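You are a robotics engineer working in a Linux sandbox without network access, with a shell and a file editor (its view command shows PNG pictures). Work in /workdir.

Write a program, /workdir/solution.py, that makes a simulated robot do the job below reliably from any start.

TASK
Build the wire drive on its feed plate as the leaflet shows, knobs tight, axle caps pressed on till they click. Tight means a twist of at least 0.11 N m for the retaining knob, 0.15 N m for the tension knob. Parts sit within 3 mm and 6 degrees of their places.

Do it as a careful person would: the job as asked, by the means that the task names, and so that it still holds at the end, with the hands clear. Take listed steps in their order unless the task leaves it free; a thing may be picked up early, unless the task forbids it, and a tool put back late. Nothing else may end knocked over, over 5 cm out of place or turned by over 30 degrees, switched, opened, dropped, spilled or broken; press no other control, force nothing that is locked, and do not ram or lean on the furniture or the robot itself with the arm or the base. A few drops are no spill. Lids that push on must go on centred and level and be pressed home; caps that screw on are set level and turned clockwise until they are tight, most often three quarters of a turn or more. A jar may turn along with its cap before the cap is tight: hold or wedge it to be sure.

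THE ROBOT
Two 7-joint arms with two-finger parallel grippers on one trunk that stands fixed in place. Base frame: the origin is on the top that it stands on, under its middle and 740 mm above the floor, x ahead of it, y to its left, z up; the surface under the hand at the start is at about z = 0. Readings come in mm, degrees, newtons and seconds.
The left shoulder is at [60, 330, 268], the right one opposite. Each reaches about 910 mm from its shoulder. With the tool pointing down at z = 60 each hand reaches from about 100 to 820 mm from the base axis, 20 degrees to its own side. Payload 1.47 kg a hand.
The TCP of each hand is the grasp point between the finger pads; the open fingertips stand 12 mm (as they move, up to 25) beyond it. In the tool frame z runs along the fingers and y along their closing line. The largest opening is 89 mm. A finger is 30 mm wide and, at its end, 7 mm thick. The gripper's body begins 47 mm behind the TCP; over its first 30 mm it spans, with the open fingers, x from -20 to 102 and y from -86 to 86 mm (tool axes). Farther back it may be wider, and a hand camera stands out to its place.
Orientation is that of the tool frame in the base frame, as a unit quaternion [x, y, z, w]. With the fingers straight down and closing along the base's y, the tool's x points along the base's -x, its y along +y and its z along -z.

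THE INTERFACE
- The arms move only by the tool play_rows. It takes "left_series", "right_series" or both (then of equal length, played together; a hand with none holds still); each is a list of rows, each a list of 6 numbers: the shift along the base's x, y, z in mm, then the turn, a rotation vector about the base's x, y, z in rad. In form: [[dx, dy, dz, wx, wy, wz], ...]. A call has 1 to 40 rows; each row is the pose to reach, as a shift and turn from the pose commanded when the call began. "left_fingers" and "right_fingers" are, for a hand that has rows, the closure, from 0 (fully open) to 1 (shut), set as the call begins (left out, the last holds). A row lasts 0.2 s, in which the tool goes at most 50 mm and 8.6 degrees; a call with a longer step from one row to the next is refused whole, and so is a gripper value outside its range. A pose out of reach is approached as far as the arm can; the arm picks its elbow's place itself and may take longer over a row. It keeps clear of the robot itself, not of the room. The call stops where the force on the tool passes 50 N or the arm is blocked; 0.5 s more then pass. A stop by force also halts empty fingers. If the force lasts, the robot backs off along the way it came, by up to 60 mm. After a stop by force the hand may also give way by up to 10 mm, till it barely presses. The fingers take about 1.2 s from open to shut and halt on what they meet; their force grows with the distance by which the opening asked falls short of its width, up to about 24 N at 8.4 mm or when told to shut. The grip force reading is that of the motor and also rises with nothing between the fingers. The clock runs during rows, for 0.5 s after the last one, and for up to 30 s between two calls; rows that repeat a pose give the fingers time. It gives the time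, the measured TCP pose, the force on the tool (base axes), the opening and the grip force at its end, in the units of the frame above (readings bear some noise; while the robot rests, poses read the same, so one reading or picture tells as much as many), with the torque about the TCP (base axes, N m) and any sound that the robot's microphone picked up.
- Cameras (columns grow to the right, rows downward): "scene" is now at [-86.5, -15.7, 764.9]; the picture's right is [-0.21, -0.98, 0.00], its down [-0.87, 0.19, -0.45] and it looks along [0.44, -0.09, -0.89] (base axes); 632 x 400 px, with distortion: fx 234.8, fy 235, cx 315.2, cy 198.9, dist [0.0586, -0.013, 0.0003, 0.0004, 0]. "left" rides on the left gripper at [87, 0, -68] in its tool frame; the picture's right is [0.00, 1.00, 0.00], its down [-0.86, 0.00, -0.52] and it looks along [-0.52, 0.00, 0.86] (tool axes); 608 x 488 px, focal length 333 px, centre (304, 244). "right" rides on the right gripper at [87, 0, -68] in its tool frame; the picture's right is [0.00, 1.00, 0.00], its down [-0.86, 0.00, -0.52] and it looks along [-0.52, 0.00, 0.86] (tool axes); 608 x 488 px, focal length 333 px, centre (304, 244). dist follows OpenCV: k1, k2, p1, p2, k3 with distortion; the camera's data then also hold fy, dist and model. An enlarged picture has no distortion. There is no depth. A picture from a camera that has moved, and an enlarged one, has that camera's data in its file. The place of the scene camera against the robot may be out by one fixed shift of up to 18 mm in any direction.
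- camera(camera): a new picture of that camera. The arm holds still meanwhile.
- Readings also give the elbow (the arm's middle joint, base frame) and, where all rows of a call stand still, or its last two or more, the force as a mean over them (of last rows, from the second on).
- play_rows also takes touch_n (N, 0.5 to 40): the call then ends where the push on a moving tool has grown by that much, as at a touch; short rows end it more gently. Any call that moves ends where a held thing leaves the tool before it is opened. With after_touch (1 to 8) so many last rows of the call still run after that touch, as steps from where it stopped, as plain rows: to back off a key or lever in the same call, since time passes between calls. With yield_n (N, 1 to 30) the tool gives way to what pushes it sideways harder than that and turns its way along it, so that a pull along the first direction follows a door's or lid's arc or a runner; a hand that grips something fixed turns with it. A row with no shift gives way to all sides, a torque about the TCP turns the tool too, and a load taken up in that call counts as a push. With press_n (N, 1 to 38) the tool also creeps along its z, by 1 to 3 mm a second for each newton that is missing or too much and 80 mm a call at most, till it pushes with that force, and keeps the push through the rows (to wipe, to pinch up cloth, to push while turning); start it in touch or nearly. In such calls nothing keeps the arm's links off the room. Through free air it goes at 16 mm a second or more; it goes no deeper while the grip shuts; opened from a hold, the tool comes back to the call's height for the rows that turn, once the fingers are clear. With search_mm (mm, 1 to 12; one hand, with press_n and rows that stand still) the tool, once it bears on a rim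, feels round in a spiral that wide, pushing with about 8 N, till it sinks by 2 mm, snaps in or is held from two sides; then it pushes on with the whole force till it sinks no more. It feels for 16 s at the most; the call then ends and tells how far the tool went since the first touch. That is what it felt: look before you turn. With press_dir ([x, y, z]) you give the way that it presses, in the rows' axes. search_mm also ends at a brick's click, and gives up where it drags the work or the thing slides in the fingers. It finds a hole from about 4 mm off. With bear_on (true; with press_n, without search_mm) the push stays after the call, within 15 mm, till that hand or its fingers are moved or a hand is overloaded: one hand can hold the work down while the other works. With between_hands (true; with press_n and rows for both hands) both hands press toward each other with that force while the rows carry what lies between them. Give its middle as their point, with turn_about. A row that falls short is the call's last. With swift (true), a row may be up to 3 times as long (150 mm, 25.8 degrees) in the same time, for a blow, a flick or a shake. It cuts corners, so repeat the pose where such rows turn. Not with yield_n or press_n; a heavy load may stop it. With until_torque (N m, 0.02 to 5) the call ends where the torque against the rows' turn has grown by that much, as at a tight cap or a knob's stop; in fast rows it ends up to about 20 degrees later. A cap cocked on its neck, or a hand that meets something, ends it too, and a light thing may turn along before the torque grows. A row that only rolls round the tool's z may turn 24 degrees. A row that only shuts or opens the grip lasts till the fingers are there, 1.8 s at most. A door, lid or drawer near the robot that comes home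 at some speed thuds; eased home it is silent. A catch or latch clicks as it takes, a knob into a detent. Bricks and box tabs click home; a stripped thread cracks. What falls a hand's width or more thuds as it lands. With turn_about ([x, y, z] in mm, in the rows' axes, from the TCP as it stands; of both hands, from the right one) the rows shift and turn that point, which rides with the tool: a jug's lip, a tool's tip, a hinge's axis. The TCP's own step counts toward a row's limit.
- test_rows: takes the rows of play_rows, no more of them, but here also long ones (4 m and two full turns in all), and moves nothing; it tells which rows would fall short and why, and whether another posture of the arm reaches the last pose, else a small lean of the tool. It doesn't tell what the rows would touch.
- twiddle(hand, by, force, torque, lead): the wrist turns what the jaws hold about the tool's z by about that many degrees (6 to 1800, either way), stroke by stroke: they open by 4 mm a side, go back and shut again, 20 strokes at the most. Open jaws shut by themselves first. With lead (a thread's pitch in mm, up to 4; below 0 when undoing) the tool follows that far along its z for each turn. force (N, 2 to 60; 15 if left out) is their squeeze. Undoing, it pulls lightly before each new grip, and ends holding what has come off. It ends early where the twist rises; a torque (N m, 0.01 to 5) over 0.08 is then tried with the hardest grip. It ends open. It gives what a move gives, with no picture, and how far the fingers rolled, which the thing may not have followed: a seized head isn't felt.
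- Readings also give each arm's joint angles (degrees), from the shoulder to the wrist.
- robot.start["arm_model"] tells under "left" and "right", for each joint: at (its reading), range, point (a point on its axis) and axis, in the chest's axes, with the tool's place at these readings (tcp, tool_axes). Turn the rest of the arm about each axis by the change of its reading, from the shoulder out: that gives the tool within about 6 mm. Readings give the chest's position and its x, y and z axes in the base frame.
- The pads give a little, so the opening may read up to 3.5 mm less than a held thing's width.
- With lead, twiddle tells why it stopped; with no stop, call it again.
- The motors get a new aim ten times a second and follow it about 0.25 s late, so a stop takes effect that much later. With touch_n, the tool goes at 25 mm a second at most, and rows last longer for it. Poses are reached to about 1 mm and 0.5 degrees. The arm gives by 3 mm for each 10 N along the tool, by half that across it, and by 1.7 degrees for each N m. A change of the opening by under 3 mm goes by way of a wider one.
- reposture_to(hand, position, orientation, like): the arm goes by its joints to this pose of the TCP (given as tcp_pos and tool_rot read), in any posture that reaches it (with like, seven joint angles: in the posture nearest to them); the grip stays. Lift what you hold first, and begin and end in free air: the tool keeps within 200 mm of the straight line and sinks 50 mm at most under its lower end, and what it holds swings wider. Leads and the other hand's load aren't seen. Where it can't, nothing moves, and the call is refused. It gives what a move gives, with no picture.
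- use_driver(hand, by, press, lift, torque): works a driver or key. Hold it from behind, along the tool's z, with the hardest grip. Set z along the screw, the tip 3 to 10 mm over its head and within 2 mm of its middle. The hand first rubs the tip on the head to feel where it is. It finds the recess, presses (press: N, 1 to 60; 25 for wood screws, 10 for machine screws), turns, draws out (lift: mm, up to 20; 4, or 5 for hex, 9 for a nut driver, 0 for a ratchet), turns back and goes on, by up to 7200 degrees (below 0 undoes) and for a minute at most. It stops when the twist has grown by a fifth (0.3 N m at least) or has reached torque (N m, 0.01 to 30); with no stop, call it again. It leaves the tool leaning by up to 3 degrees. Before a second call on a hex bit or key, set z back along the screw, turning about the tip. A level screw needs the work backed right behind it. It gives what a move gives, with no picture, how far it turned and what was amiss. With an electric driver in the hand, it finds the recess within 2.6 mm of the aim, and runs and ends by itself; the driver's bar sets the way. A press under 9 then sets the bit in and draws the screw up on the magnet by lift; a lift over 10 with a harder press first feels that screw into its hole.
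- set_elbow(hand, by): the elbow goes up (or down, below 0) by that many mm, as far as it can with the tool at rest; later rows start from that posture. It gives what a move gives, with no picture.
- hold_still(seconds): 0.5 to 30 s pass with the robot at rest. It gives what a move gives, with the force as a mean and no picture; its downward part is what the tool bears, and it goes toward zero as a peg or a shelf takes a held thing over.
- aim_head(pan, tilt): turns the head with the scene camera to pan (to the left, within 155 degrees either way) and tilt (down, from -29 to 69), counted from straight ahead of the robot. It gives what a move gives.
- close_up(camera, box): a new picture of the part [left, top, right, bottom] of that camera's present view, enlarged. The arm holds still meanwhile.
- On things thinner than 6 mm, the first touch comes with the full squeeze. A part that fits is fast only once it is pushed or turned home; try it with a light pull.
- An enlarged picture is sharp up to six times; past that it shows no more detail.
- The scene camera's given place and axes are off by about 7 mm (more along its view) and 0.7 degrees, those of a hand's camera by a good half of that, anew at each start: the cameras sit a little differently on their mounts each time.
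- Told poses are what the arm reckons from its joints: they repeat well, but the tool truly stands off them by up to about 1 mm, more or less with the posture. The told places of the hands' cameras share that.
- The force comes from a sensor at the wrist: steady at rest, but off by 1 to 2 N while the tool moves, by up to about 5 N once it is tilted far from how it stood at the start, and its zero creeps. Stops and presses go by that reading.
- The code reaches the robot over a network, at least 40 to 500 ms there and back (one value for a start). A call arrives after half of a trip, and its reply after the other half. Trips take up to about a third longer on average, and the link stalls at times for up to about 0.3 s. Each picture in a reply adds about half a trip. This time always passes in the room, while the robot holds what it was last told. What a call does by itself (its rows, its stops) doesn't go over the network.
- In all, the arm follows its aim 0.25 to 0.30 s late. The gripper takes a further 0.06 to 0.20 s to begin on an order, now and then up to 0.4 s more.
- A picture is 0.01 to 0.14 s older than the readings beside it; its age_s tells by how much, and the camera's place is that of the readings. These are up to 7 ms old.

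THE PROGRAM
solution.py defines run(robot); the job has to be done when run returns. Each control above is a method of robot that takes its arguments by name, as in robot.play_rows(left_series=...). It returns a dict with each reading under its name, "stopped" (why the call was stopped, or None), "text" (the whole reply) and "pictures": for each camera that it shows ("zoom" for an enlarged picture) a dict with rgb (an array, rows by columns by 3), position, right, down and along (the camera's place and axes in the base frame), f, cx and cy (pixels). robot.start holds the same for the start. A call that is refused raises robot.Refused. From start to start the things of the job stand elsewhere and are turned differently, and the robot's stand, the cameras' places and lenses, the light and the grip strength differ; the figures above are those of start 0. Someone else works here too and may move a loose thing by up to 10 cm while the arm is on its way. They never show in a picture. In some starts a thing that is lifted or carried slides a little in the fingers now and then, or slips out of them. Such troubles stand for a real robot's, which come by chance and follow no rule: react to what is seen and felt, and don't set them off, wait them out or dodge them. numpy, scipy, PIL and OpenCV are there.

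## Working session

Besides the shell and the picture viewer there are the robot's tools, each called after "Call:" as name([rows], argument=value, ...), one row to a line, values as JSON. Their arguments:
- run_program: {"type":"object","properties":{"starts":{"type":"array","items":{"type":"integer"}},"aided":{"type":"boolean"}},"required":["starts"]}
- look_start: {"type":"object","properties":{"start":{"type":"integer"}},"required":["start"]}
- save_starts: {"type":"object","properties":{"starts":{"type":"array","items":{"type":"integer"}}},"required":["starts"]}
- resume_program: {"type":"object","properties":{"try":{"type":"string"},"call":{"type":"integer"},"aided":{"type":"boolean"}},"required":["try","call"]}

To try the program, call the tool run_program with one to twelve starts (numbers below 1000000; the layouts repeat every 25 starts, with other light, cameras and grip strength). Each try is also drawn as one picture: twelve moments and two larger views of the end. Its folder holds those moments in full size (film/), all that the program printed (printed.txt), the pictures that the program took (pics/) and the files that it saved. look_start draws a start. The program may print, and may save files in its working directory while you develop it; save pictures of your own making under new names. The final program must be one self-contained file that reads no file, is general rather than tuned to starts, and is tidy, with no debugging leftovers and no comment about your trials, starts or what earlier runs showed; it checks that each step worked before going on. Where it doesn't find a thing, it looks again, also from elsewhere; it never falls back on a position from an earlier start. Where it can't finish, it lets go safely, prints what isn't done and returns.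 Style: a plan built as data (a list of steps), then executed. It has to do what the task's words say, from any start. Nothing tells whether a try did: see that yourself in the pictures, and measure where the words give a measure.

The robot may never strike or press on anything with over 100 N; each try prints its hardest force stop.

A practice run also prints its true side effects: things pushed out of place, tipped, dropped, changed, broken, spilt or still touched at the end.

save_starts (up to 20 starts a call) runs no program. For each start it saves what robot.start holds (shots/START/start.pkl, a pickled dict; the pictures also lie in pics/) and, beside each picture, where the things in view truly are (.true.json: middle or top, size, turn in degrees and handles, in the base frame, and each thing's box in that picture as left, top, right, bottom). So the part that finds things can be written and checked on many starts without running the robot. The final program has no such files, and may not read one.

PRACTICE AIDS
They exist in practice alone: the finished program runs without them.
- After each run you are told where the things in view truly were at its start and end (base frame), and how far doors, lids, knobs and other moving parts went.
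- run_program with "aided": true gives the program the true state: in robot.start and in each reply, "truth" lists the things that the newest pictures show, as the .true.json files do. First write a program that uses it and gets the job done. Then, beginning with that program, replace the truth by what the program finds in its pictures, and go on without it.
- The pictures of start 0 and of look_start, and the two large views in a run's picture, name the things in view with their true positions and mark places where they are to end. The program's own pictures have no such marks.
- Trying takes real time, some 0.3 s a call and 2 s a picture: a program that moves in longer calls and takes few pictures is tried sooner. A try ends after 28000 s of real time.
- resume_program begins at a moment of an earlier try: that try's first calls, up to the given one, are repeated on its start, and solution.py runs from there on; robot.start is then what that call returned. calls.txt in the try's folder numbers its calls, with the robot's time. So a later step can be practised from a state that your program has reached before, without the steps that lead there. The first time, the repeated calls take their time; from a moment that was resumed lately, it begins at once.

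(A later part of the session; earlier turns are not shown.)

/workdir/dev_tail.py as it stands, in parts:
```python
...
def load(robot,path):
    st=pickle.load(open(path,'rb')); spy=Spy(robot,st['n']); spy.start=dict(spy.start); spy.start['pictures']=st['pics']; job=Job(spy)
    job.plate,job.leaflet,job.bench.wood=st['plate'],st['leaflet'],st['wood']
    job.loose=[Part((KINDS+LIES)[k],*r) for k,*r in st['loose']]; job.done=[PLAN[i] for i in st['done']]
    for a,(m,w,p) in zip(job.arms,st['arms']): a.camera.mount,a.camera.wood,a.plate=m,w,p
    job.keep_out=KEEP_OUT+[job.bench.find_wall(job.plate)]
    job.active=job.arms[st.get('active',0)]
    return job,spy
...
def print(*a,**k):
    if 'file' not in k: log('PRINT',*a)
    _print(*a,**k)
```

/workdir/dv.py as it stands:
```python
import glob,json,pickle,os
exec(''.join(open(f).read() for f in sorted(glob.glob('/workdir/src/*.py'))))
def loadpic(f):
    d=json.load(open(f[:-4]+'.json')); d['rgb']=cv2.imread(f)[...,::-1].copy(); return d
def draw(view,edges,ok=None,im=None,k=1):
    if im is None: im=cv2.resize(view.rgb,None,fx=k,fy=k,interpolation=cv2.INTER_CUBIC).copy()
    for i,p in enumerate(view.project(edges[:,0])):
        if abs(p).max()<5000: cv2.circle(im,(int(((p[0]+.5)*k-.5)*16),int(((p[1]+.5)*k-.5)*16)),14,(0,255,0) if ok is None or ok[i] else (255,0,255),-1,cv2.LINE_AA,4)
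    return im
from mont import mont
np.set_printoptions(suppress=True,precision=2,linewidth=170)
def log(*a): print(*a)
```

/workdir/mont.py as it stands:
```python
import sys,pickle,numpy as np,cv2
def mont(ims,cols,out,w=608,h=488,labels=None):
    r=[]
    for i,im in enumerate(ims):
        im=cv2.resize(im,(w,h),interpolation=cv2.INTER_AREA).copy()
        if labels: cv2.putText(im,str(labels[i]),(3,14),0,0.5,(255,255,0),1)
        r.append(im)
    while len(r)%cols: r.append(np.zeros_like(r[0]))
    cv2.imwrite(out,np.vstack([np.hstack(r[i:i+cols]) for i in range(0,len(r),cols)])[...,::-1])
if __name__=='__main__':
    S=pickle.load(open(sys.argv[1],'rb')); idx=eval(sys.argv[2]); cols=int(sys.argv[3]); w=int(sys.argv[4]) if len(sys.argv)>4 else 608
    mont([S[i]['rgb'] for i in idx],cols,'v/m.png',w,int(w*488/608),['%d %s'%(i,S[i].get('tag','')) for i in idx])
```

Call:
run_program(starts=[58,25,28,29,72,69])

```text
start 58: the program ran to its end; ended at 1186 s after 577 calls; force stops 0; side effects: none; picture: runs/052_start58/film.png
truly, at the start (base frame, mm): pressure lever middle [240.0, 442.0, 17.0], turned 123.0 degrees; carrier gear middle [343.0, 398.0, 5.0], turned -119.0 degrees; grooved drive roller middle [467.0, 338.0, 8.0], turned 3.0 degrees; smooth pressure roller middle [414.0, 250.0, 8.0], turned -22.0 degrees; pressure lever middle [171.0, -21.0, 17.0], turned -17.0 degrees; carrier gear middle [149.0, 116.0, 5.0], turned 92.0 degrees; grooved drive roller middle [452.0, -192.0, 8.0], turned -152.0 degrees; smooth pressure roller middle [525.0, 242.0, 8.0], turned 31.0 degrees; motor pinion middle [190.0, 238.0, 13.0], turned -71.0 degrees; inlet guide middle [501.0, 57.0, 18.0], turned 158.0 degrees; centre guide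 middle [239.0, -221.0, 18.0], turned -71.0 degrees; outlet guide middle [192.0, -123.0, 18.0], turned -170.0 degrees; gear guard middle [438.0, 424.0, 15.0], turned 159.0 degrees; retaining knob middle [443.0, 508.0, 8.0], turned 83.0 degrees; axle cap middle [340.0, 584.0, 7.0], turned 97.0 degrees; retaining knob middle [537.0, -57.0, 8.0], turned 39.0 degrees
truly, at the end (base frame, mm): pressure lever middle [341.0, 130.0, 67.0], turned -89.0 degrees; carrier gear middle [300.0, 158.0, 55.0], turned 67.0 degrees; grooved drive roller middle [300.0, 158.0, 68.0], turned -89.0 degrees; smooth pressure roller middle [340.0, 159.0, 68.0], turned -74.0 degrees; pressure lever middle [341.0, 251.0, 67.0], turned 90.0 degrees; carrier gear middle [299.0, 223.0, 55.0], turned 66.0 degrees; grooved drive roller middle [299.0, 223.0, 68.0], turned -83.0 degrees; smooth pressure roller middle [341.0, 222.0, 68.0], turned -23.0 degrees; motor pinion middle [281.0, 190.0, 63.0], turned 98.0 degrees; inlet guide middle [320.0, 257.0, 68.0], turned -90.0 degrees; centre guide middle [320.0, 190.0, 68.0], turned -89.0 degrees; outlet guide middle [320.0, 123.0, 68.0], turned -90.0 degrees; gear guard middle [264.0, 190.0, 65.0], turned -90.0 degrees; retaining knob middle [299.0, 222.0, 85.0], turned 11.0 degrees; tension knob middle [341.0, 101.0, 80.0], turned -107.0 degrees; retaining knob middle [299.0, 158.0, 85.0], turned 115.0 degrees
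step 4: carrier gear on the wire-in side: the carrier gear is not where it was
The wire drive is built.

start 25: the program ran to its end; ended at 1095 s after 567 calls; force stops 0; side effects: none; picture: runs/052_start25/film.png
truly, at the start (base frame, mm): pressure lever middle [90.0, 137.0, 17.0], turned -64.0 degrees; carrier gear middle [98.0, -37.0, 5.0], turned 75.0 degrees; grooved drive roller middle [269.0, 145.0, 8.0], turned -28.0 degrees; smooth pressure roller middle [359.0, 179.0, 8.0], turned -103.0 degrees; pressure lever middle [435.0, -332.0, 17.0], turned -6.0 degrees; carrier gear middle [184.0, -305.0, 5.0], turned -115.0 degrees; grooved drive roller middle [419.0, -171.0, 8.0], turned -89.0 degrees; smooth pressure roller middle [588.0, -397.0, 8.0], turned -11.0 degrees; motor pinion middle [449.0, 105.0, 13.0], turned 2.0 degrees; inlet guide middle [412.0, 47.0, 18.0], turned 92.0 degrees; centre guide middle [145.0, -180.0, 18.0], turned 169.0 degrees; outlet guide middle [257.0, -288.0, 18.0], turned 66.0 degrees; gear guard middle [210.0, 273.0, 15.0], turned -45.0 degrees; retaining knob middle [367.0, -6.0, 8.0], turned 121.0 degrees; tension knob middle [373.0, 102.0, 20.0], turned 108.0 degrees; axle cap middle [177.0, 55.0, 7.0], turned 20.0 degrees
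truly, at the end (base frame, mm): pressure lever middle [290.0, -120.0, 67.0], turned -91.0 degrees; carrier gear middle [250.0, -28.0, 55.0], turned 36.0 degrees; grooved drive roller middle [250.0, -28.0, 68.0], turned -75.0 degrees; smooth pressure roller middle [290.0, -28.0, 68.0], turned -74.0 degrees; pressure lever middle [290.0, 0.0, 67.0], turned 90.0 degrees; carrier gear middle [249.0, -92.0, 55.0], turned -45.0 degrees; grooved drive roller middle [250.0, -92.0, 68.0], turned -129.0 degrees; smooth pressure roller middle [291.0, -92.0, 68.0], turned -63.0 degrees; motor pinion middle [231.0, -60.0, 63.0], turned -50.0 degrees; inlet guide middle [270.0, 7.0, 68.0], turned -90.0 degrees; centre guide middle [270.0, -60.0, 68.0], turned 90.0 degrees; outlet guide middle [270.0, -127.0, 68.0], turned -90.0 degrees; gear guard middle [214.0, -59.0, 65.0], turned -90.0 degrees; retaining knob middle [249.0, -92.0, 85.0], turned -137.0 degrees; tension knob middle [291.0, 29.0, 80.0], turned 53.0 degrees; axle cap middle [291.0, -92.0, 84.0], turned -152.0 degrees
The wire drive is built.

start 28: the program ran to its end; ended at 1185 s after 597 calls; force stops 0; side effects: none; picture: runs/052_start28/film.png
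truly, at the start (base frame, mm): carrier gear middle [357.0, 381.0, 5.0], turned 100.0 degrees; grooved drive roller middle [389.0, 247.0, 8.0], turned -163.0 degrees; smooth pressure roller middle [534.0, 540.0, 8.0], turned -134.0 degrees; pressure lever middle [549.0, -200.0, 17.0], turned 64.0 degrees; carrier gear middle [136.0, 27.0, 5.0], turned 114.0 degrees; grooved drive roller middle [175.0, 221.0, 8.0], turned -112.0 degrees; smooth pressure roller middle [357.0, -26.0, 8.0], turned -86.0 degrees; motor pinion middle [391.0, 473.0, 13.0], turned -130.0 degrees; inlet guide middle [325.0, 30.0, 18.0], turned 168.0 degrees; centre guide middle [490.0, 204.0, 18.0], turned -127.0 degrees; outlet guide middle [421.0, 29.0, 18.0], turned -101.0 degrees; gear guard middle [516.0, 310.0, 15.0], turned -125.0 degrees; tension knob middle [230.0, 319.0, 20.0], turned -8.0 degrees; axle cap middle [394.0, 318.0, 7.0], turned -90.0 degrees; retaining knob middle [408.0, -128.0, 8.0], turned -3.0 degrees; tension knob middle [545.0, 130.0, 20.0], turned 18.0 degrees
truly, at the end (base frame, mm): pressure lever middle [340.0, 250.0, 67.0], turned 89.0 degrees; carrier gear middle [300.0, 158.0, 55.0], turned -6.0 degrees; grooved drive roller middle [300.0, 158.0, 68.0], turned 134.0 degrees; smooth pressure roller middle [341.0, 158.0, 68.0], turned 145.0 degrees; pressure lever middle [341.0, 130.0, 67.0], turned -90.0 degrees; carrier gear middle [300.0, 222.0, 55.0], turned 142.0 degrees; grooved drive roller middle [299.0, 223.0, 68.0], turned 156.0 degrees; smooth pressure roller middle [339.0, 222.0, 68.0], turned -95.0 degrees; motor pinion middle [281.0, 190.0, 63.0], turned 116.0 degrees; inlet guide middle [320.0, 257.0, 68.0], turned -90.0 degrees;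 centre guide middle [320.0, 190.0, 68.0], turned -90.0 degrees; outlet guide middle [320.0, 123.0, 68.0], turned -90.0 degrees; gear guard middle [264.0, 191.0, 65.0], turned -90.0 degrees; retaining knob middle [299.0, 158.0, 85.0], turned 129.0 degrees; tension knob middle [341.0, 101.0, 80.0], turned -170.0 degrees; retaining knob middle [299.0, 222.0, 85.0], turned 25.0 degrees
The wire drive is built.

start 29: the program ran to its end; ended at 1229 s after 625 calls; force stops 0; side effects: none; picture: runs/052_start29/film.png
truly, at the start (base frame, mm): pressure lever middle [454.0, -112.0, 17.0], turned 121.0 degrees; carrier gear middle [453.0, -218.0, 5.0], turned 12.0 degrees; grooved drive roller middle [154.0, -40.0, 8.0], turned -41.0 degrees; smooth pressure roller middle [100.0, 89.0, 8.0], turned -21.0 degrees; pressure lever middle [367.0, -451.0, 17.0], turned -92.0 degrees; carrier gear middle [90.0, -214.0, 5.0], turned 127.0 degrees; grooved drive roller middle [443.0, -346.0, 8.0], turned -3.0 degrees; smooth pressure roller middle [164.0, -390.0, 8.0], turned -29.0 degrees; motor pinion middle [462.0, 162.0, 13.0], turned -168.0 degrees; inlet guide middle [375.0, -297.0, 18.0], turned 42.0 degrees; centre guide middle [276.0, -309.0, 18.0], turned 58.0 degrees; outlet guide middle [267.0, -464.0, 18.0], turned 8.0 degrees; gear guard middle [206.0, 93.0, 15.0], turned 41.0 degrees; retaining knob middle [98.0, 248.0, 8.0], turned 103.0 degrees; tension knob middle [354.0, 166.0, 20.0], turned 78.0 degrees; axle cap middle [259.0, 196.0, 7.0], turned -121.0 degrees
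truly, at the end (base frame, mm): pressure lever middle [291.0, -221.0, 67.0], turned -92.0 degrees; carrier gear middle [249.0, -128.0, 55.0], turned 62.0 degrees; grooved drive roller middle [250.0, -192.0, 68.0], turned -85.0 degrees; smooth pressure roller middle [290.0, -128.0, 68.0], turned -25.0 degrees; pressure lever middle [290.0, -100.0, 67.0], turned 91.0 degrees; carrier gear middle [250.0, -192.0, 55.0], turned -116.0 degrees; grooved drive roller middle [250.0, -128.0, 68.0], turned 89.0 degrees; smooth pressure roller middle [292.0, -192.0, 68.0], turned -10.0 degrees; motor pinion middle [231.0, -160.0, 63.0], turned 98.0 degrees; inlet guide middle [270.0, -93.0, 68.0], turned -90.0 degrees; centre guide middle [270.0, -160.0, 68.0], turned 90.0 degrees; outlet guide middle [270.0, -227.0, 68.0], turned -89.0 degrees; gear guard middle [214.0, -159.0, 65.0], turned -90.0 degrees; retaining knob middle [249.0, -192.0, 85.0], turned -178.0 degrees; tension knob middle [291.0, -71.0, 80.0], turned 33.0 degrees; axle cap middle [291.0, -128.0, 84.0], turned -109.0 degrees
The wire drive is built.

start 72: the program ran to its end; ended at 1634 s after 644 calls; force stops 0; side effects: none; picture: runs/052_start72/film.png
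truly, at the start (base frame, mm): pressure lever middle [532.0, 232.0, 17.0], turned 114.0 degrees; carrier gear middle [161.0, 223.0, 5.0], turned -8.0 degrees; grooved drive roller middle [106.0, -104.0, 8.0], turned 49.0 degrees; smooth pressure roller middle [94.0, 182.0, 8.0], turned 106.0 degrees; pressure lever middle [423.0, -107.0, 17.0], turned -67.0 degrees; carrier gear middle [383.0, 5.0, 5.0], turned 27.0 degrees; grooved drive roller middle [345.0, -80.0, 8.0], turned 174.0 degrees; smooth pressure roller middle [374.0, -346.0, 8.0], turned 111.0 degrees; motor pinion middle [226.0, 185.0, 13.0], turned -89.0 degrees; inlet guide middle [261.0, -302.0, 18.0], turned -150.0 degrees; centre guide middle [18.0, -186.0, 18.0], turned 127.0 degrees; outlet guide middle [227.0, -210.0, 18.0], turned -11.0 degrees; gear guard middle [342.0, 85.0, 15.0], turned -161.0 degrees; retaining knob middle [384.0, 309.0, 8.0], turned -134.0 degrees; tension knob middle [173.0, 157.0, 20.0], turned 89.0 degrees; axle cap middle [267.0, 322.0, 7.0], turned -131.0 degrees
truly, at the end (base frame, mm): pressure lever middle [241.0, -71.0, 67.0], turned -90.0 degrees; carrier gear middle [199.0, -42.0, 55.0], turned 109.0 degrees; grooved drive roller middle [106.0, -104.0, 8.0], turned 49.0 degrees; smooth pressure roller middle [94.0, 182.0, 8.0], turned 106.0 degrees; pressure lever middle [241.0, 51.0, 67.0], turned 90.0 degrees; carrier gear middle [200.0, 22.0, 55.0], turned -54.0 degrees; grooved drive roller middle [345.0, -80.0, 8.0], turned 174.0 degrees; smooth pressure roller middle [374.0, -346.0, 8.0], turned 111.0 degrees; motor pinion middle [226.0, 185.0, 13.0], turned -89.0 degrees; inlet guide middle [220.0, 57.0, 68.0], turned -90.0 degrees; centre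 guide middle [220.0, -10.0, 68.0], turned -90.0 degrees; outlet guide middle [220.0, -77.0, 68.0], turned -90.0 degrees; gear guard middle [342.0, 85.0, 15.0], turned -161.0 degrees; retaining knob middle [384.0, 309.0, 8.0], turned -134.0 degrees; tension knob middle [173.0, 157.0, 20.0], turned 89.0 degrees; axle cap middle [267.0, 322.0, 7.0], turned -131.0 degrees
step 4: carrier gear on the torch side: the carrier gear is not seen on its seat
Stopping: no carrier gear was found
Not done: step 4: carrier gear on the torch side; step 4: motor pinion; step 5: drive roller on the wire-in side; step 5: drive roller on the torch side; step 6: pressure roller on the wire-in side; step 6: pressure roller on the torch side; step 7: axle cap on the wire-in side; step 7: axle cap on the torch side; step 8: retaining knob on the wire-in side; step 8: retaining knob on the torch side; step 9: tension knob on the wire-in side; step 9: tension knob on the torch side; step 10: gear guard

start 69: the program ran to its end; ended at 1370 s after 603 calls; force stops 0; side effects: none; picture: runs/052_start69/film.png
truly, at the start (base frame, mm): carrier gear middle [271.0, 631.0, 5.0], turned 50.0 degrees; grooved drive roller middle [393.0, 375.0, 8.0], turned -24.0 degrees; smooth pressure roller middle [487.0, 687.0, 8.0], turned -100.0 degrees; pressure lever middle [152.0, 153.0, 17.0], turned 60.0 degrees; carrier gear middle [414.0, 166.0, 5.0], turned -53.0 degrees; grooved drive roller middle [363.0, 2.0, 8.0], turned -29.0 degrees; smooth pressure roller middle [185.0, 238.0, 8.0], turned -3.0 degrees; inlet guide middle [541.0, 114.0, 18.0], turned -14.0 degrees; centre guide middle [307.0, 87.0, 18.0], turned -30.0 degrees; outlet guide middle [472.0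, 294.0, 18.0], turned -119.0 degrees; gear guard middle [472.0, 557.0, 15.0], turned 157.0 degrees; tension knob middle [481.0, 351.0, 20.0], turned -18.0 degrees; axle cap middle [334.0, 476.0, 7.0], turned 84.0 degrees; retaining knob middle [173.0, -75.0, 8.0], turned 105.0 degrees; tension knob middle [257.0, 135.0, 20.0], turned -151.0 degrees; axle cap middle [79.0, 101.0, 7.0], turned 24.0 degrees
truly, at the end (base frame, mm): pressure lever middle [340.0, 230.0, 67.0], turned -91.0 degrees; carrier gear middle [299.0, 322.0, 55.0], turned -94.0 degrees; grooved drive roller middle [300.0, 322.0, 68.0], turned -118.0 degrees; smooth pressure roller middle [341.0, 321.0, 68.0], turned 160.0 degrees; pressure lever middle [341.0, 350.0, 67.0], turned 90.0 degrees; carrier gear middle [299.0, 258.0, 55.0], turned 39.0 degrees; grooved drive roller middle [299.0, 259.0, 68.0], turned -76.0 degrees; smooth pressure roller middle [341.0, 258.0, 68.0], turned 17.0 degrees; motor pinion middle [281.0, 290.0, 63.0], turned 57.0 degrees; inlet guide middle [320.0, 357.0, 68.0], turned -90.0 degrees; centre guide middle [320.0, 290.0, 68.0], turned -90.0 degrees; outlet guide middle [320.0, 223.0, 68.0], turned -90.0 degrees; gear guard middle [264.0, 290.0, 65.0], turned -90.0 degrees; retaining knob middle [299.0, 322.0, 85.0], turned -169.0 degrees; tension knob middle [341.0, 379.0, 80.0], turned -14.0 degrees; retaining knob middle [299.0, 258.0, 85.0], turned -142.0 degrees
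step 4: carrier gear on the torch side: the carrier gear is not where it was
The wire drive is built.
```

```bash
cd /workdir && cmp solution.py final_v3.py; python3 - <<'E'
import re,glob,json
L=[l.split() for l in open('runs/052_start72/calls.txt')]
cam=[l for l in L if l[3] in('camera','close_up')]
fs=sorted(glob.glob('runs/052_start72/pics/*.png'),key=lambda f:int(f.split('/')[-1].split('_')[0]))
fs=fs[-len(cam):]
for l,f in zip(cam,fs):
    if 300<float(l[1])<560:
        d=json.load(open(f[:-4]+'.json')); print(l[0],l[1],f.split('/')[-1],[round(x) for x in d['position']],end='; ')
E
```

```text
147 301.5 178_zoom.png [219, -98, 159]; 150 304.9 181_zoom.png [219, -99, 220]; 155 309.0 186_left.png [220, -297, 213]; 157 310.9 189_zoom.png [219, -298, 157]; 161 315.8 193_zoom.png [220, -298, 117]; 164 321.7 196_zoom.png [135, -87, 236]; 170 330.0 203_zoom.png [133, -86, 167]; 173 334.1 206_zoom.png [133, -85, 220]; 178 342.1 211_left.png [461, -6, 212]; 180 344.5 213_zoom.png [468, -11, 131]; 184 349.1 218_zoom.png [469, -10, 94]; 187 354.9 221_zoom.png [201, -64, 212]; 191 362.1 225_zoom.png [199, -66, 144]; 194 365.9 229_zoom.png [198, -66, 220]; 204 394.3 240_right.png [235, 185, 212]; 206 396.7 242_zoom.png [240, 184, 130]; 210 401.4 246_zoom.png [240, 184, 94]; 213 408.1 249_zoom.png [196, 45, 212]; 219 418.0 256_zoom.png [197, 48, 146]; 222 421.7 259_zoom.png [196, 48, 222]; 224 424.7 261_zoom.png [273, 5, 222]; 226 429.2 263_zoom.png [123, 4, 221]; 230 434.7 268_right.png [132, -44, 318]; 233 440.6 271_zoom.png [29, 190, 218]; 242 465.9 282_zoom.png [169, 107, 218]; 250 493.1 292_zoom.png [162, 125, 218]; 253 496.5 295_right.png [227, 20, 318]; 255 501.8 297_right.png [236, -93, 317]; 258 508.9 300_zoom.png [-25, 215, 218]; 265 534.9 309_zoom.png [139, 113, 218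]; 
```

```bash
cd /workdir && cat src/10_vision.py | sed -n 1,206p; grep -n "GEAR" src/20_parts.py src/45_grips.py
```

```text
# ---------------------------------------------------------------- pictures

OTHER, WOOD, RED, ORANGE, YELLOW, GREEN, BLUE, LIGHT, DARK, SHADE, KNOWN = range(11)


@dataclass
class Camera:
    """What has been learnt about a hand camera."""
    mount: np.ndarray = field(default_factory=lambda: np.zeros(6))    # its correction: shift and turn in its own axes
    wood: np.ndarray = field(default_factory=lambda: np.array([0.28, -0.37, 4.75]))    # the bench's log colour in it


def classify(image, camera):
    """Names each pixel's colour, judged against the wood of the bench."""
    red, green, blue = cv2.split(np.log(image + 8))
    tint = np.dstack([red - green, blue - green, green])
    woody = (np.abs(tint - (0.3, -0.39, 4.8)) < (0.15, 0.17, 0.8)).all(2)
    if woody.mean() > 0.08:
        camera.wood = np.median(tint[woody][::7], axis=0)
    a, b, light = cv2.split((tint - camera.wood - (-0.23, 0.31, 0)).astype(np.float32))
    strength, hue = np.hypot(a, b), np.degrees(np.arctan2(b, a))
    tests = {WOOD: np.hypot(a - 0.23, b + 0.31) < 0.14,
             RED: (np.abs(hue) < 22) & (strength > 0.4),
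             ORANGE: (hue > -61) & (hue <= -22) & (strength > 0.64),
             YELLOW: ((hue > -112) & (hue <= -61)
                      & ((strength > 0.64) | ((strength > 0.2) & (light > 0.2) & (hue < -74)))),
             GREEN: (hue > -175) & (hue <= -112) & (strength > 0.3),
             BLUE: (hue > 100) & (hue < 170) & (strength > 0.28),
             LIGHT: (strength < 0.2) & (light >= -0.05),
             DARK: (strength < 0.2) & (light < -0.05)}
    return np.select(list(tests.values()), list(tests), OTHER).astype(np.uint8)


class View:
    """A picture from a hand camera, with the fingers that stand in it."""

    def __init__(self, picture, camera, opening=FULL_OPENING):
        self.rgb = np.ascontiguousarray(np.asarray(picture["rgb"])[..., :3])
        self.smooth = cv2.GaussianBlur(self.rgb.astype(np.float32), (0, 0), 0.8)
        self.colours = classify(self.smooth, camera)
        self.f = float(picture["f"])
        self.centre = np.array([picture["cx"], picture["cy"]], float) - 0.5
        axes = np.column_stack([picture["right"], picture["down"], picture["along"]])
        self.told = frame(picture["position"], Rotation.from_matrix(axes).as_matrix())
        self.tool = self.told @ np.linalg.inv(CAMERA_IN_TOOL)
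        self.fingers = placed(fingers(opening, 1.0), self.tool)
        self.camera = camera
        self.fields = {}

    def pose(self, mount=None):
        return self.told @ twist(self.camera.mount if mount is None else mount)

    @property
    def eye(self):
        return self.pose()[:3, 3]

    def project(self, points, mount=None):
        pose = self.pose(mount)
        local = (np.asarray(points, float) - pose[:3, 3]) @ pose[:3, :3]
        return self.centre + self.f * local[..., :2] / np.maximum(local[..., 2:], 1.0)

    def on_level(self, pixels, z):
        """Where the rays through these pixels meet the height z."""
        pose = self.pose()
        rays = (np.asarray(pixels, float) - self.centre) / self.f @ pose[:3, :2].T + pose[:3, 2]
        return pose[:3, 3] + rays * ((z - pose[2, 3]) / np.minimum(rays[..., 2:], -1e-3))

    def scale(self, point):
        """Pixels per mm at this point."""
        pose = self.pose()
        return self.f / max((np.asarray(point) - pose[:3, 3]) @ pose[:3, 2], 1.0)

    def inside(self, pixels, margin=0.0):
        size = np.array(self.rgb.shape[1::-1]) - 1
        return ((pixels >= margin) & (pixels <= size - margin)).all(-1)

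    def sees(self, points, solids=()):
        return self.inside(self.project(points), 3) & ~hidden(self.fingers + list(solids), points, self.eye)

    def colour_at(self, points):
        pixels = np.round(self.project(points)).astype(int)
        inside = self.inside(pixels)
        pixels[~inside] = 0
        return np.where(inside, self.colours[pixels[..., 1], pixels[..., 0]], OTHER)

    def silhouette(self, solids):
        mask, pose = np.zeros(self.colours.shape, np.uint8), self.pose()
        for solid in solids:
            points = solid.skin(solid.radius / 2 if solid.radius else 60.0)
            points = points[(points - pose[:3, 3]) @ pose[:3, 2] > 8]
            if len(points) > 2:
                hull = cv2.convexHull(np.round(self.project(points) * 4).astype(np.int32))
                cv2.fillConvexPoly(mask, hull, 1, shift=2)
        return mask > 0

    def directions(self, shrink):
        if shrink not in self.fields:
            small = cv2.resize(self.rgb, None, fx=shrink, fy=shrink, interpolation=cv2.INTER_AREA)
            self.fields[shrink] = np.pad(direction_field(small), FIELD_BORDER)
        return self.fields[shrink]

    def sample(self, pixels, image=None):
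        image = self.smooth if image is None else image
        flat = np.asarray(pixels, np.float32).reshape(-1, 2)
        padded = np.pad(flat, ((0, -len(flat) % 256 or 256), (0, 0))).reshape(-1, 256, 2)
        out = cv2.remap(image, padded, None, cv2.INTER_LINEAR, borderMode=cv2.BORDER_REPLICATE)
        return out.reshape((-1,) + image.shape[2:])[:len(flat)].reshape(np.shape(pixels)[:-1] + image.shape[2:])


def edge_normals(view, edges, mount=None):
    """Pixels of edge points, the unit normals that lead off their face, and pixels per mm along those."""
    points = [edges[:, 0] + step for step in (0, 0.1 * edges[:, 1], 0.1 * edges[:, 2])]
    pixels, outward, along = view.project(points, mount)
    outward, along = (outward - pixels) / 0.1, along - pixels
    normals = along[:, ::-1] * [1, -1] / (np.linalg.norm(along, axis=1, keepdims=True) + 1e-9)
    scale = (normals * outward).sum(1)
    return pixels, normals * np.where(scale < 0, -1, 1)[:, None], np.abs(scale)


def match_edges(view, edges, mount, reach):
    """Walks off the face at each edge point and finds the first clear change of colour within `reach` mm."""
    pixels, normals, scale = edge_normals(view, edges, mount)
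    span = np.maximum(reach * scale, 2.0)
    count = int(np.ceil(span.max())) + 2
    steps = np.arange(-count, count + 1.0)
    line = pixels[:, None] + steps[:, None] * normals[:, None]
    side = (normals[:, ::-1] * [1, -1])[:, None]
    colours = sum(view.sample(line + k * side) for k in (-1.2, 0.0, 1.2)) / 3
    slope = np.linalg.norm(colours[:, 2:] - colours[:, :-2], axis=2) / 2
    middle, near = slope[:, 1:-1], np.abs(steps[2:-2]) <= span[:, None]
    floor = np.maximum(MIN_EDGE_SLOPE, 0.22 * (middle * near).max(1, keepdims=True))
    peaks = near & (middle >= slope[:, :-2]) & (middle > slope[:, 2:]) & (middle > floor)
    first, rows = peaks.argmax(1), np.arange(len(edges))
    a, b, c = (slope[rows, first + k] for k in range(3))
    offset = steps[2:-2][first] + np.clip(0.5 * (a - c) / np.minimum(a - 2 * b + c, -1e-6), -0.5, 0.5)
    found = peaks.any(1) & view.inside(pixels, 3)
    return pixels + offset[:, None] * normals, normals, scale, found


def fit_edges(sightings, start, spread, reaches=(2.5, 1.8, 1.2, 0.8)):
    """Adjusts parameters until model edges lie on picture edges.

    Each sighting is (view, model); model(parameters) gives (edges in the base frame, camera correction or None).
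    `spread` says how far each parameter may be from `start`.
    Returns the parameters and, for each sighting, which of its edge points were confirmed.
    """
    start, spread = np.asarray(start, float), np.asarray(spread, float)
    x = start.copy()
    for reach in reaches:
        matches = [match_edges(view, *model(x), reach) for view, model in sightings]
        scale = np.concatenate([m[2] for m in matches])
        found = np.concatenate([m[3] for m in matches])
        noise = np.maximum(0.2 * reach * scale, 0.5)

        def misses(parameters):
            out = []
            for (view, model), (pixels, normals, _, _) in zip(sightings, matches):
                edges, mount = model(parameters)
                out.append(((view.project(edges[:, 0], mount) - pixels) * normals).sum(1))
            return np.concatenate(out)

        miss = misses(x)
        slopes = np.column_stack([(misses(x + 1e-3 * d) - miss) / 1e-3 for d in np.diag(spread)])
        step = np.zeros(len(x))
        for widen in (4, 3, 2, 1.5, 1, 1, 1, 1):
            left = (miss + slopes @ step) / (widen * noise)
            weight = found / (1 + left ** 2) ** 2 / noise ** 2 / EDGE_REDUNDANCY
            step = -np.linalg.solve((slopes.T * weight) @ slopes + np.eye(len(x)),
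                                    (slopes.T * weight) @ miss + (x - start) / spread)
        x = x + step * spread
    confirmed = found & (np.abs(misses(x)) < np.maximum(0.45 * scale, 0.9))
    return x, np.split(confirmed, np.cumsum([len(m[3]) for m in matches])[:-1])


def direction_field(rgb):
    """The direction of the colour change at each pixel, as a complex number of doubled angle and length below 1."""
    image = cv2.GaussianBlur(rgb.astype(np.float32), (0, 0), 0.7)
    dx, dy = (cv2.Sobel(image, cv2.CV_32F, *d, scale=0.125) for d in ((1, 0), (0, 1)))
    xx, yy, xy = (dx * dx).sum(2), (dy * dy).sum(2), (dx * dy).sum(2)
    return ((xx - yy + 2j * xy) / (xx + yy + 60.0)).astype(np.complex64)


def search_edges(view, edges, poses, radius, resolution=1.3):
    """Slides the edges, in each of the poses, over the picture by up to `radius` mm. Gives the best and its score."""
    middle = edges[:, 0].mean(0)
    anchor = apply(poses[0], middle)
    shrink = 1 / max(1.0, np.round(2 * view.scale(anchor) / resolution) / 2)
    field = view.directions(shrink)
    reach = min(int(np.ceil(radius * view.scale(anchor) * shrink)), FIELD_BORDER)
    side = 2 * reach + 1
    best = (-1.0, poses[0])
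    for pose in poses:
        pixels, normals, _ = edge_normals(view, moved(pose, edges))
        corners = np.round((pixels + 0.5) * shrink - 0.5).astype(int) - reach + FIELD_BORDER
        usable = view.inside(pixels) & (corners >= 0).all(1) & (corners + side <= field.shape[::-1]).all(1)
        if not usable.any():
            continue
        windows = np.lib.stride_tricks.sliding_window_view(field, (side, side))[corners[usable, 1], corners[usable, 0]]
        wanted = ((normals[usable, 0] - 1j * normals[usable, 1]) ** 2).astype(np.complex64)
        scores = (wanted @ windows.reshape(len(wanted), -1)).real / max(usable.sum(), 0.6 * len(edges))
        if scores.max() > best[0]:
            row, column = divmod(scores.argmax(), side)
            here = apply(pose, middle)
            there = view.on_level(view.project(here) + (np.array([column, row]) - reach) / shrink, here[2])
            best = (float(scores.max()), frame(there - here) @ pose)
    return best[1], best[0]
src/20_parts.py:68:GEAR = Kind("carrier gear", 2, 0, np.concatenate([circle(18, 10), circle(5.8, 10, hole=True)]),
src/20_parts.py:87:KINDS = [LEVER, INLET, CENTRE, OUTLET, GEAR, PINION, DRIVE_ROLLER, PRESSURE_ROLLER, CAP, RETAINING_KNOB,
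src/45_grips.py:48:         GEAR: grips(39, (0, 0, 2), 8),
```

```bash
cd /workdir && cmp solution.py final_v3.py && ls runs | tail -12 && grep -n "def is_seated" -A48 src/60_job.py
```

```text
049_start62
050_start0
050_start5
050_start6
051_start0
051_start6
052_start25
052_start28
052_start29
052_start58
052_start69
052_start72
608:    def is_seated(self, step, seat, arm):
609-        """Whether the camera, from where it is, shows the part on its seat."""
610-        kind = step.kind
611-        view = arm.look_at(apply(seat, kind.edges[:, 0]), 8)
612-        pose, share = measure(view, kind.edges, seat, lying_flat(kind, 1), placed(self.assembly(), arm.plate)
613-                              + placed(kind.solids, seat), 3, (-3, 0, 3) if kind.period else (0,))
614-        log('   SEATED', step.name, (pose - seat)[:2, 3], round(wrap(yaw_of(pose) - yaw_of(seat)), 1), round(share, 2))
615-        return (share > 0.55 and np.linalg.norm((pose - seat)[:2, 3]) < (3.2 if step.on_axle else 2.2)
616-                and abs(wrap(yaw_of(pose) - yaw_of(seat))) < 5)
617-
618-    def confirm(self, step, seat, arm):
619-        """Whether the part shows on its seat from one side or another."""
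620-        for angle in (0, 60, 120):
621-            roll = arm.polar(arm.pose)[3]
622-            if angle:
623-                with contextlib.suppress(OutOfReach):
624-                    self.swing(arm, arm.pose @ turn("z", angle * arm.sign * np.sign(roll - 180)))
625-            if self.is_seated(step, seat, arm):
626-                return True
627-        return False
628-
629-    def fit(self, step):
630-        seat = self.fetch(step)
631-        arm, width = self.load.arm, self.load.grip.width
632-        with arm.bound_for(self.load.tool_for(self.plate @ seat)):
633-            seat = self.insert(step, seat)
634-        self.let_go(RELEASE_GAP)
635-        self.finish(step, seat, arm, width)
636-
637-    def finish(self, step, seat, arm, width):
638-        """Tightens or presses the part under the open hand, if its step asks for that, and checks it."""
639-        if step.torque:
640-            self.tighten(step, seat, arm, width, step.thread / THREAD_PITCH - 0.8)
641-        if step.click and not arm.clicked:
642-            self.press_home(step, seat, arm)
643-            arm.set_fingers(width + 2 * WIDE_GAP)
644-        self.withdraw(arm)
645-        if not step.torque and not self.confirm(step, seat, arm):
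646-            raise Setback(f"the {step.kind.name} is not seen on its seat")
647-        self.done.append(step)
648-        if arm.twisted:
649-            arm.relax()
650-
651-    # -------- setbacks
652-
653-    def empty_hand(self):
654-        """Leaves the working hand empty and in the air."""
655-        arm = self.active
656-        if self.load and self.load.gripped:
```

```bash
cd /workdir && cat t_re.py && cat t_u.py && cat montf.py && ls runs/052_start72/pics | sed -n '60,120p'
```

```text
from sv import *
import dv,time
def pics(run): return sorted((f for f in glob.glob(f'/workdir/runs/{run}/pics/*.png') if '/000_' not in f),key=lambda f:int(os.path.basename(f).split('_')[0]))
def num(f): return int(os.path.basename(f).split('_')[0])
def side_of(f,job=None):
    return 'right' in os.path.basename(f)
def rebuild(run):
    """job state after the survey, from the pictures of a final-build run"""
    st={'pics':{s:loadpic(f'/workdir/runs/{run}/pics/000_{s}.png') for s in('left','right')}}
    job=Job(Fake(st)); fs=pics(run)
    fs=fs[:next(i for i,f in enumerate(fs) if 'zoom' in f)-1]
    vs=[View(loadpic(f),job.arms[side_of(f)].camera) for f in fs]
    job.plate=find_plate(vs[:8])
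    for v in vs[:8]: job.bench.add(v)
    job.leaflet=job.bench.find_leaflet(job.plate)
    for arm in job.arms:
        cv=[v for v in vs[8:] if v.camera is arm.camera and abs(v.tool[2,3]-165)<5]
        if r:=calibrate(cv,job.plate): arm.camera.mount,arm.plate=r; job.plate=arm.plate
    job.take_stock(vs)
    return job,vs
if __name__=='__main__':
    import sys
    for run in sys.argv[1:]:
        job,vs=rebuild(run)
        print(run,len(vs),len(job.loose),[(p.kind.name[-6:],p.place[:2].round().tolist(),round(yaw_of(p.pose)),round(p.score,2)) for p in job.loose if p.kind in BARS])
        st=dict(pics=job.robot.start['pictures'],plate=job.plate,leaflet=job.leaflet,wood=job.bench.wood,loose=[(KINDS.index(p.kind),p.pose,p.score,p.nose) for p in job.loose],done=[],arms=[(a.camera.mount,a.camera.wood,a.plate) for a in job.arms])
        pickle.dump(st,open(f'/workdir/runs/{run}/state00.pkl','wb'))
from t_p import *
import sys
def job_at(run,n):
    st=pickle.load(open(f'runs/{run}/state{n:02d}.pkl','rb')); job=Job(Fake(st))
    job.plate,job.leaflet,job.bench.wood=st['plate'],st['leaflet'],st['wood']; job.done=[PLAN[i] for i in st['done']]
    for a,(m,w,p) in zip(job.arms,st['arms']): a.camera.mount,a.camera.wood,a.plate=m,w,p
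    job.loose=[Part((KINDS+LIES)[k],*r) for k,*r in st['loose']]
    return job
PAL=np.array([(255,0,255),(150,100,50),(255,0,0),(255,140,0),(255,255,0),(0,200,0),(0,0,255),(255,255,255),(60,60,60),(90,50,90),(0,160,160)],np.uint8)
def crop(v,im,place,r=150):
    c=v.project(place); s=v.scale(place)*r
    M=np.array([[200/s,0,200-c[0]*200/s],[0,200/s,160-c[1]*200/s]]); return cv2.warpAffine(im,M,(400,321))
def callpics(run):
    import re
    L=open(f'runs/{run}/log.txt').read().split('\n'); ns=[(int(m[1]),m[3]=='right') for l in L if (m:=re.match(r'#(\d+) (camera|close_up) (\w+)',l))]
    return dict((n,(f,s)) for (n,s),f in zip(ns,pics(run)[-len(ns):]))
if __name__=='__main__':
    run='047_start5'; job=job_at(run,5); P=callpics(run); rows=[[],[]]
    job.loose=[p for p in job.loose if not(p.kind is GEAR and p.place[1]>0)]
    for n in (262,264,266,272):
        f,s=P[n]; v=View(loadpic(f),job.arms[s].camera)
        print(suspects(v,GEAR,job.solids(),50.,job.in_region))
        o=Outline(v,GEAR,job.solids(),50.)
        rows[0].append(crop(v,v.rgb,job.plate[:3,3])); rows[1].append(crop(v,PAL[o.colours],job.plate[:3,3]))
    show(rows,4)
import sys,glob,cv2
from mont import mont
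fs=sys.argv[3:]
mont([cv2.imread(f)[...,::-1] for f in fs],int(sys.argv[1]),'v/m.png',int(sys.argv[2]),int(int(sys.argv[2])*488/608),[f.split('/')[-1][:-4] for f in fs])
125_zoom.png
129_zoom.json
129_zoom.png
136_left.json
136_left.png
138_zoom.json
138_zoom.png
143_zoom.json
143_zoom.png
146_zoom.json
146_zoom.png
152_zoom.json
152_zoom.png
155_zoom.json
155_zoom.png
162_left.json
162_left.png
164_zoom.json
164_zoom.png
168_zoom.json
168_zoom.png
172_zoom.json
172_zoom.png
178_zoom.json
178_zoom.png
181_zoom.json
181_zoom.png
186_left.json
186_left.png
189_zoom.json
189_zoom.png
193_zoom.json
193_zoom.png
196_zoom.json
196_zoom.png
203_zoom.json
203_zoom.png
206_zoom.json
206_zoom.png
211_left.json
211_left.png
213_zoom.json
213_zoom.png
218_zoom.json
218_zoom.png
221_zoom.json
221_zoom.png
225_zoom.json
225_zoom.png
229_zoom.json
229_zoom.png
240_right.json
240_right.png
242_zoom.json
242_zoom.png
246_zoom.json
246_zoom.png
249_zoom.json
249_zoom.png
256_zoom.json
256_zoom.png
```

```bash
cd /workdir && P=runs/052_start72/pics; python3 montf.py 3 520 $P/229_zoom.png $P/249_zoom.png $P/256_zoom.png $P/259_zoom.png $P/261_zoom.png $P/263_zoom.png; time python3 t_re.py 052_start72; grep -n "^def measure" -A45 src/*.py; grep -n "^def fit_edges" -A60 src/*.py
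```

```text
052_start72 16 19 [(' guard', [337.0, 97.0], -161, np.float64(0.99)), (' lever', [531.0, 234.0], -66, np.float64(0.81)), (' lever', [424.0, -111.0], 113, np.float64(0.8))]
src/30_find.py:227:def measure(view, edges, pose, spread, solids=(), radius=0.0, turns=(0,), reaches=(1.8, 1.2, 0.8, 0.6)):
src/30_find.py-228-    """Fits the pose of a thing that is roughly known. Gives it with the share of its visible edges that agree.
src/30_find.py-229-
src/30_find.py-230-    `spread` is the doubt in its three shifts and three turns, along the axes of the base.
src/30_find.py-231-    """
src/30_find.py-232-    edges = edges[view.sees(apply(pose, edges[:, 0]), solids)]
src/30_find.py-233-    if len(edges) < 8:
src/30_find.py-234-        return pose, 0.0
src/30_find.py-235-    if radius:
src/30_find.py-236-        pose, _ = search_edges(view, edges, [pose @ turn("z", a) for a in turns], radius, 2.5)
src/30_find.py-237-    middle = frame(apply(pose, edges[:, 0].mean(0)))
src/30_find.py-238-
src/30_find.py-239-    def adjusted(values):
src/30_find.py-240-        return middle @ twist(values) @ np.linalg.inv(middle) @ pose
src/30_find.py-241-
src/30_find.py-242-    values, (confirmed,) = fit_edges([(view, lambda x: (moved(adjusted(x), edges), None))], np.zeros(6),
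src/30_find.py-243-                                     np.maximum(spread, 1e-3), reaches)
src/30_find.py-244-    return adjusted(values), float(confirmed.mean())
src/30_find.py-245-
src/30_find.py-246-
src/30_find.py-247-def calibrate(views, plate):
src/30_find.py-248-    """The camera's mount and the plate's pose, from views of the bare plate from several sides. Or None."""
src/30_find.py-249-    marks, sightings = np.array([(x, y, z) for x in (-100, 100) for y in (-60, 60) for z in (0, 20)]), []
src/30_find.py-250-    for view in views:
src/30_find.py-251-        solids = placed(PLATE_SOLIDS, plate)
src/30_find.py-252-        edges = PLATE_EDGES[view.sees(apply(plate, PLATE_EDGES[:, 0]), solids)]
src/30_find.py-253-        pose, _ = max((search_edges(view, edges, [raised(plate, z) @ turn("z", a) for a in np.arange(-2, 2.1)], 20, 1.0)
src/30_find.py-254-                       for z in range(-12, 13, 4)), key=lambda pair: pair[1])
src/30_find.py-255-        for model, reaches in ((PLATE_RIM, (7, 6, 5, 4, 3)), (PLATE_EDGES, (2.5, 1.8, 1.2))):
src/30_find.py-256-            pose, share = measure(view, model, pose, (4, 4, 4, 0.7, 0.7, 1), placed(PLATE_SOLIDS, pose),
src/30_find.py-257-                                  reaches=reaches)
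src/30_find.py-258-        if share > 0.55:
src/30_find.py-259-            edges = PLATE_EDGES[view.sees(apply(pose, PLATE_EDGES[:, 0]), placed(PLATE_SOLIDS, pose))]
src/30_find.py-260-            sightings.append((view, edges, view.project(apply(pose, marks))))
src/30_find.py-261-    if len(sightings) < 3:
src/30_find.py-262-        return None
src/30_find.py-263-
src/30_find.py-264-    def plate_of(x):
src/30_find.py-265-        return plate @ flat(x[6], x[7], 0, x[8])
src/30_find.py-266-
src/30_find.py-267-    spread = np.array([5, 5, 7, 0.6, 0.6, 0.6, 10, 10, 2])
src/30_find.py-268-    rough = least_squares(lambda x: np.concatenate(
src/30_find.py-269-        [(view.project(apply(plate_of(x), marks), x[:6]) - pixels).ravel() for view, _, pixels in sightings]
src/30_find.py-270-        + [x / spread]),
src/30_find.py-271-        np.zeros(9), loss="soft_l1").x
src/30_find.py-272-    x, confirmed = fit_edges([(view, lambda x, edges=edges: (moved(plate_of(x), edges), x[:6]))
src/10_vision.py:140:def fit_edges(sightings, start, spread, reaches=(2.5, 1.8, 1.2, 0.8)):
src/10_vision.py-141-    """Adjusts parameters until model edges lie on picture edges.
src/10_vision.py-142-
src/10_vision.py-143-    Each sighting is (view, model); model(parameters) gives (edges in the base frame, camera correction or None).
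src/10_vision.py-144-    `spread` says how far each parameter may be from `start`.
src/10_vision.py-145-    Returns the parameters and, for each sighting, which of its edge points were confirmed.
src/10_vision.py-146-    """
src/10_vision.py-147-    start, spread = np.asarray(start, float), np.asarray(spread, float)
src/10_vision.py-148-    x = start.copy()
src/10_vision.py-149-    for reach in reaches:
src/10_vision.py-150-        matches = [match_edges(view, *model(x), reach) for view, model in sightings]
src/10_vision.py-151-        scale = np.concatenate([m[2] for m in matches])
src/10_vision.py-152-        found = np.concatenate([m[3] for m in matches])
src/10_vision.py-153-        noise = np.maximum(0.2 * reach * scale, 0.5)
src/10_vision.py-154-
src/10_vision.py-155-        def misses(parameters):
src/10_vision.py-156-            out = []
src/10_vision.py-157-            for (view, model), (pixels, normals, _, _) in zip(sightings, matches):
src/10_vision.py-158-                edges, mount = model(parameters)
src/10_vision.py-159-                out.append(((view.project(edges[:, 0], mount) - pixels) * normals).sum(1))
src/10_vision.py-160-            return np.concatenate(out)
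src/10_vision.py-161-
src/10_vision.py-162-        miss = misses(x)
src/10_vision.py-163-        slopes = np.column_stack([(misses(x + 1e-3 * d) - miss) / 1e-3 for d in np.diag(spread)])
src/10_vision.py-164-        step = np.zeros(len(x))
src/10_vision.py-165-        for widen in (4, 3, 2, 1.5, 1, 1, 1, 1):
src/10_vision.py-166-            left = (miss + slopes @ step) / (widen * noise)
src/10_vision.py-167-            weight = found / (1 + left ** 2) ** 2 / noise ** 2 / EDGE_REDUNDANCY
src/10_vision.py-168-            step = -np.linalg.solve((slopes.T * weight) @ slopes + np.eye(len(x)),
src/10_vision.py-169-                                    (slopes.T * weight) @ miss + (x - start) / spread)
src/10_vision.py-170-        x = x + step * spread
src/10_vision.py-171-    confirmed = found & (np.abs(misses(x)) < np.maximum(0.45 * scale, 0.9))
src/10_vision.py-172-    return x, np.split(confirmed, np.cumsum([len(m[3]) for m in matches])[:-1])
src/10_vision.py-173-
src/10_vision.py-174-
src/10_vision.py-175-def direction_field(rgb):
src/10_vision.py-176-    """The direction of the colour change at each pixel, as a complex number of doubled angle and length below 1."""
src/10_vision.py-177-    image = cv2.GaussianBlur(rgb.astype(np.float32), (0, 0), 0.7)
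src/10_vision.py-178-    dx, dy = (cv2.Sobel(image, cv2.CV_32F, *d, scale=0.125) for d in ((1, 0), (0, 1)))
src/10_vision.py-179-    xx, yy, xy = (dx * dx).sum(2), (dy * dy).sum(2), (dx * dy).sum(2)
src/10_vision.py-180-    return ((xx - yy + 2j * xy) / (xx + yy + 60.0)).astype(np.complex64)
src/10_vision.py-181-
src/10_vision.py-182-
src/10_vision.py-183-def search_edges(view, edges, poses, radius, resolution=1.3):
src/10_vision.py-184-    """Slides the edges, in each of the poses, over the picture by up to `radius` mm. Gives the best and its score."""
src/10_vision.py-185-    middle = edges[:, 0].mean(0)
src/10_vision.py-186-    anchor = apply(poses[0], middle)
src/10_vision.py-187-    shrink = 1 / max(1.0, np.round(2 * view.scale(anchor) / resolution) / 2)
src/10_vision.py-188-    field = view.directions(shrink)
src/10_vision.py-189-    reach = min(int(np.ceil(radius * view.scale(anchor) * shrink)), FIELD_BORDER)
src/10_vision.py-190-    side = 2 * reach + 1
src/10_vision.py-191-    best = (-1.0, poses[0])
src/10_vision.py-192-    for pose in poses:
src/10_vision.py-193-        pixels, normals, _ = edge_normals(view, moved(pose, edges))
src/10_vision.py-194-        corners = np.round((pixels + 0.5) * shrink - 0.5).astype(int) - reach + FIELD_BORDER
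src/10_vision.py-195-        usable = view.inside(pixels) & (corners >= 0).all(1) & (corners + side <= field.shape[::-1]).all(1)
src/10_vision.py-196-        if not usable.any():
src/10_vision.py-197-            continue
src/10_vision.py-198-        windows = np.lib.stride_tricks.sliding_window_view(field, (side, side))[corners[usable, 1], corners[usable, 0]]
src/10_vision.py-199-        wanted = ((normals[usable, 0] - 1j * normals[usable, 1]) ** 2).astype(np.complex64)
src/10_vision.py-200-        scores = (wanted @ windows.reshape(len(wanted), -1)).real / max(usable.sum(), 0.6 * len(edges))
real	0m20.787s
user	0m37.075s
sys	0m0.616s
```

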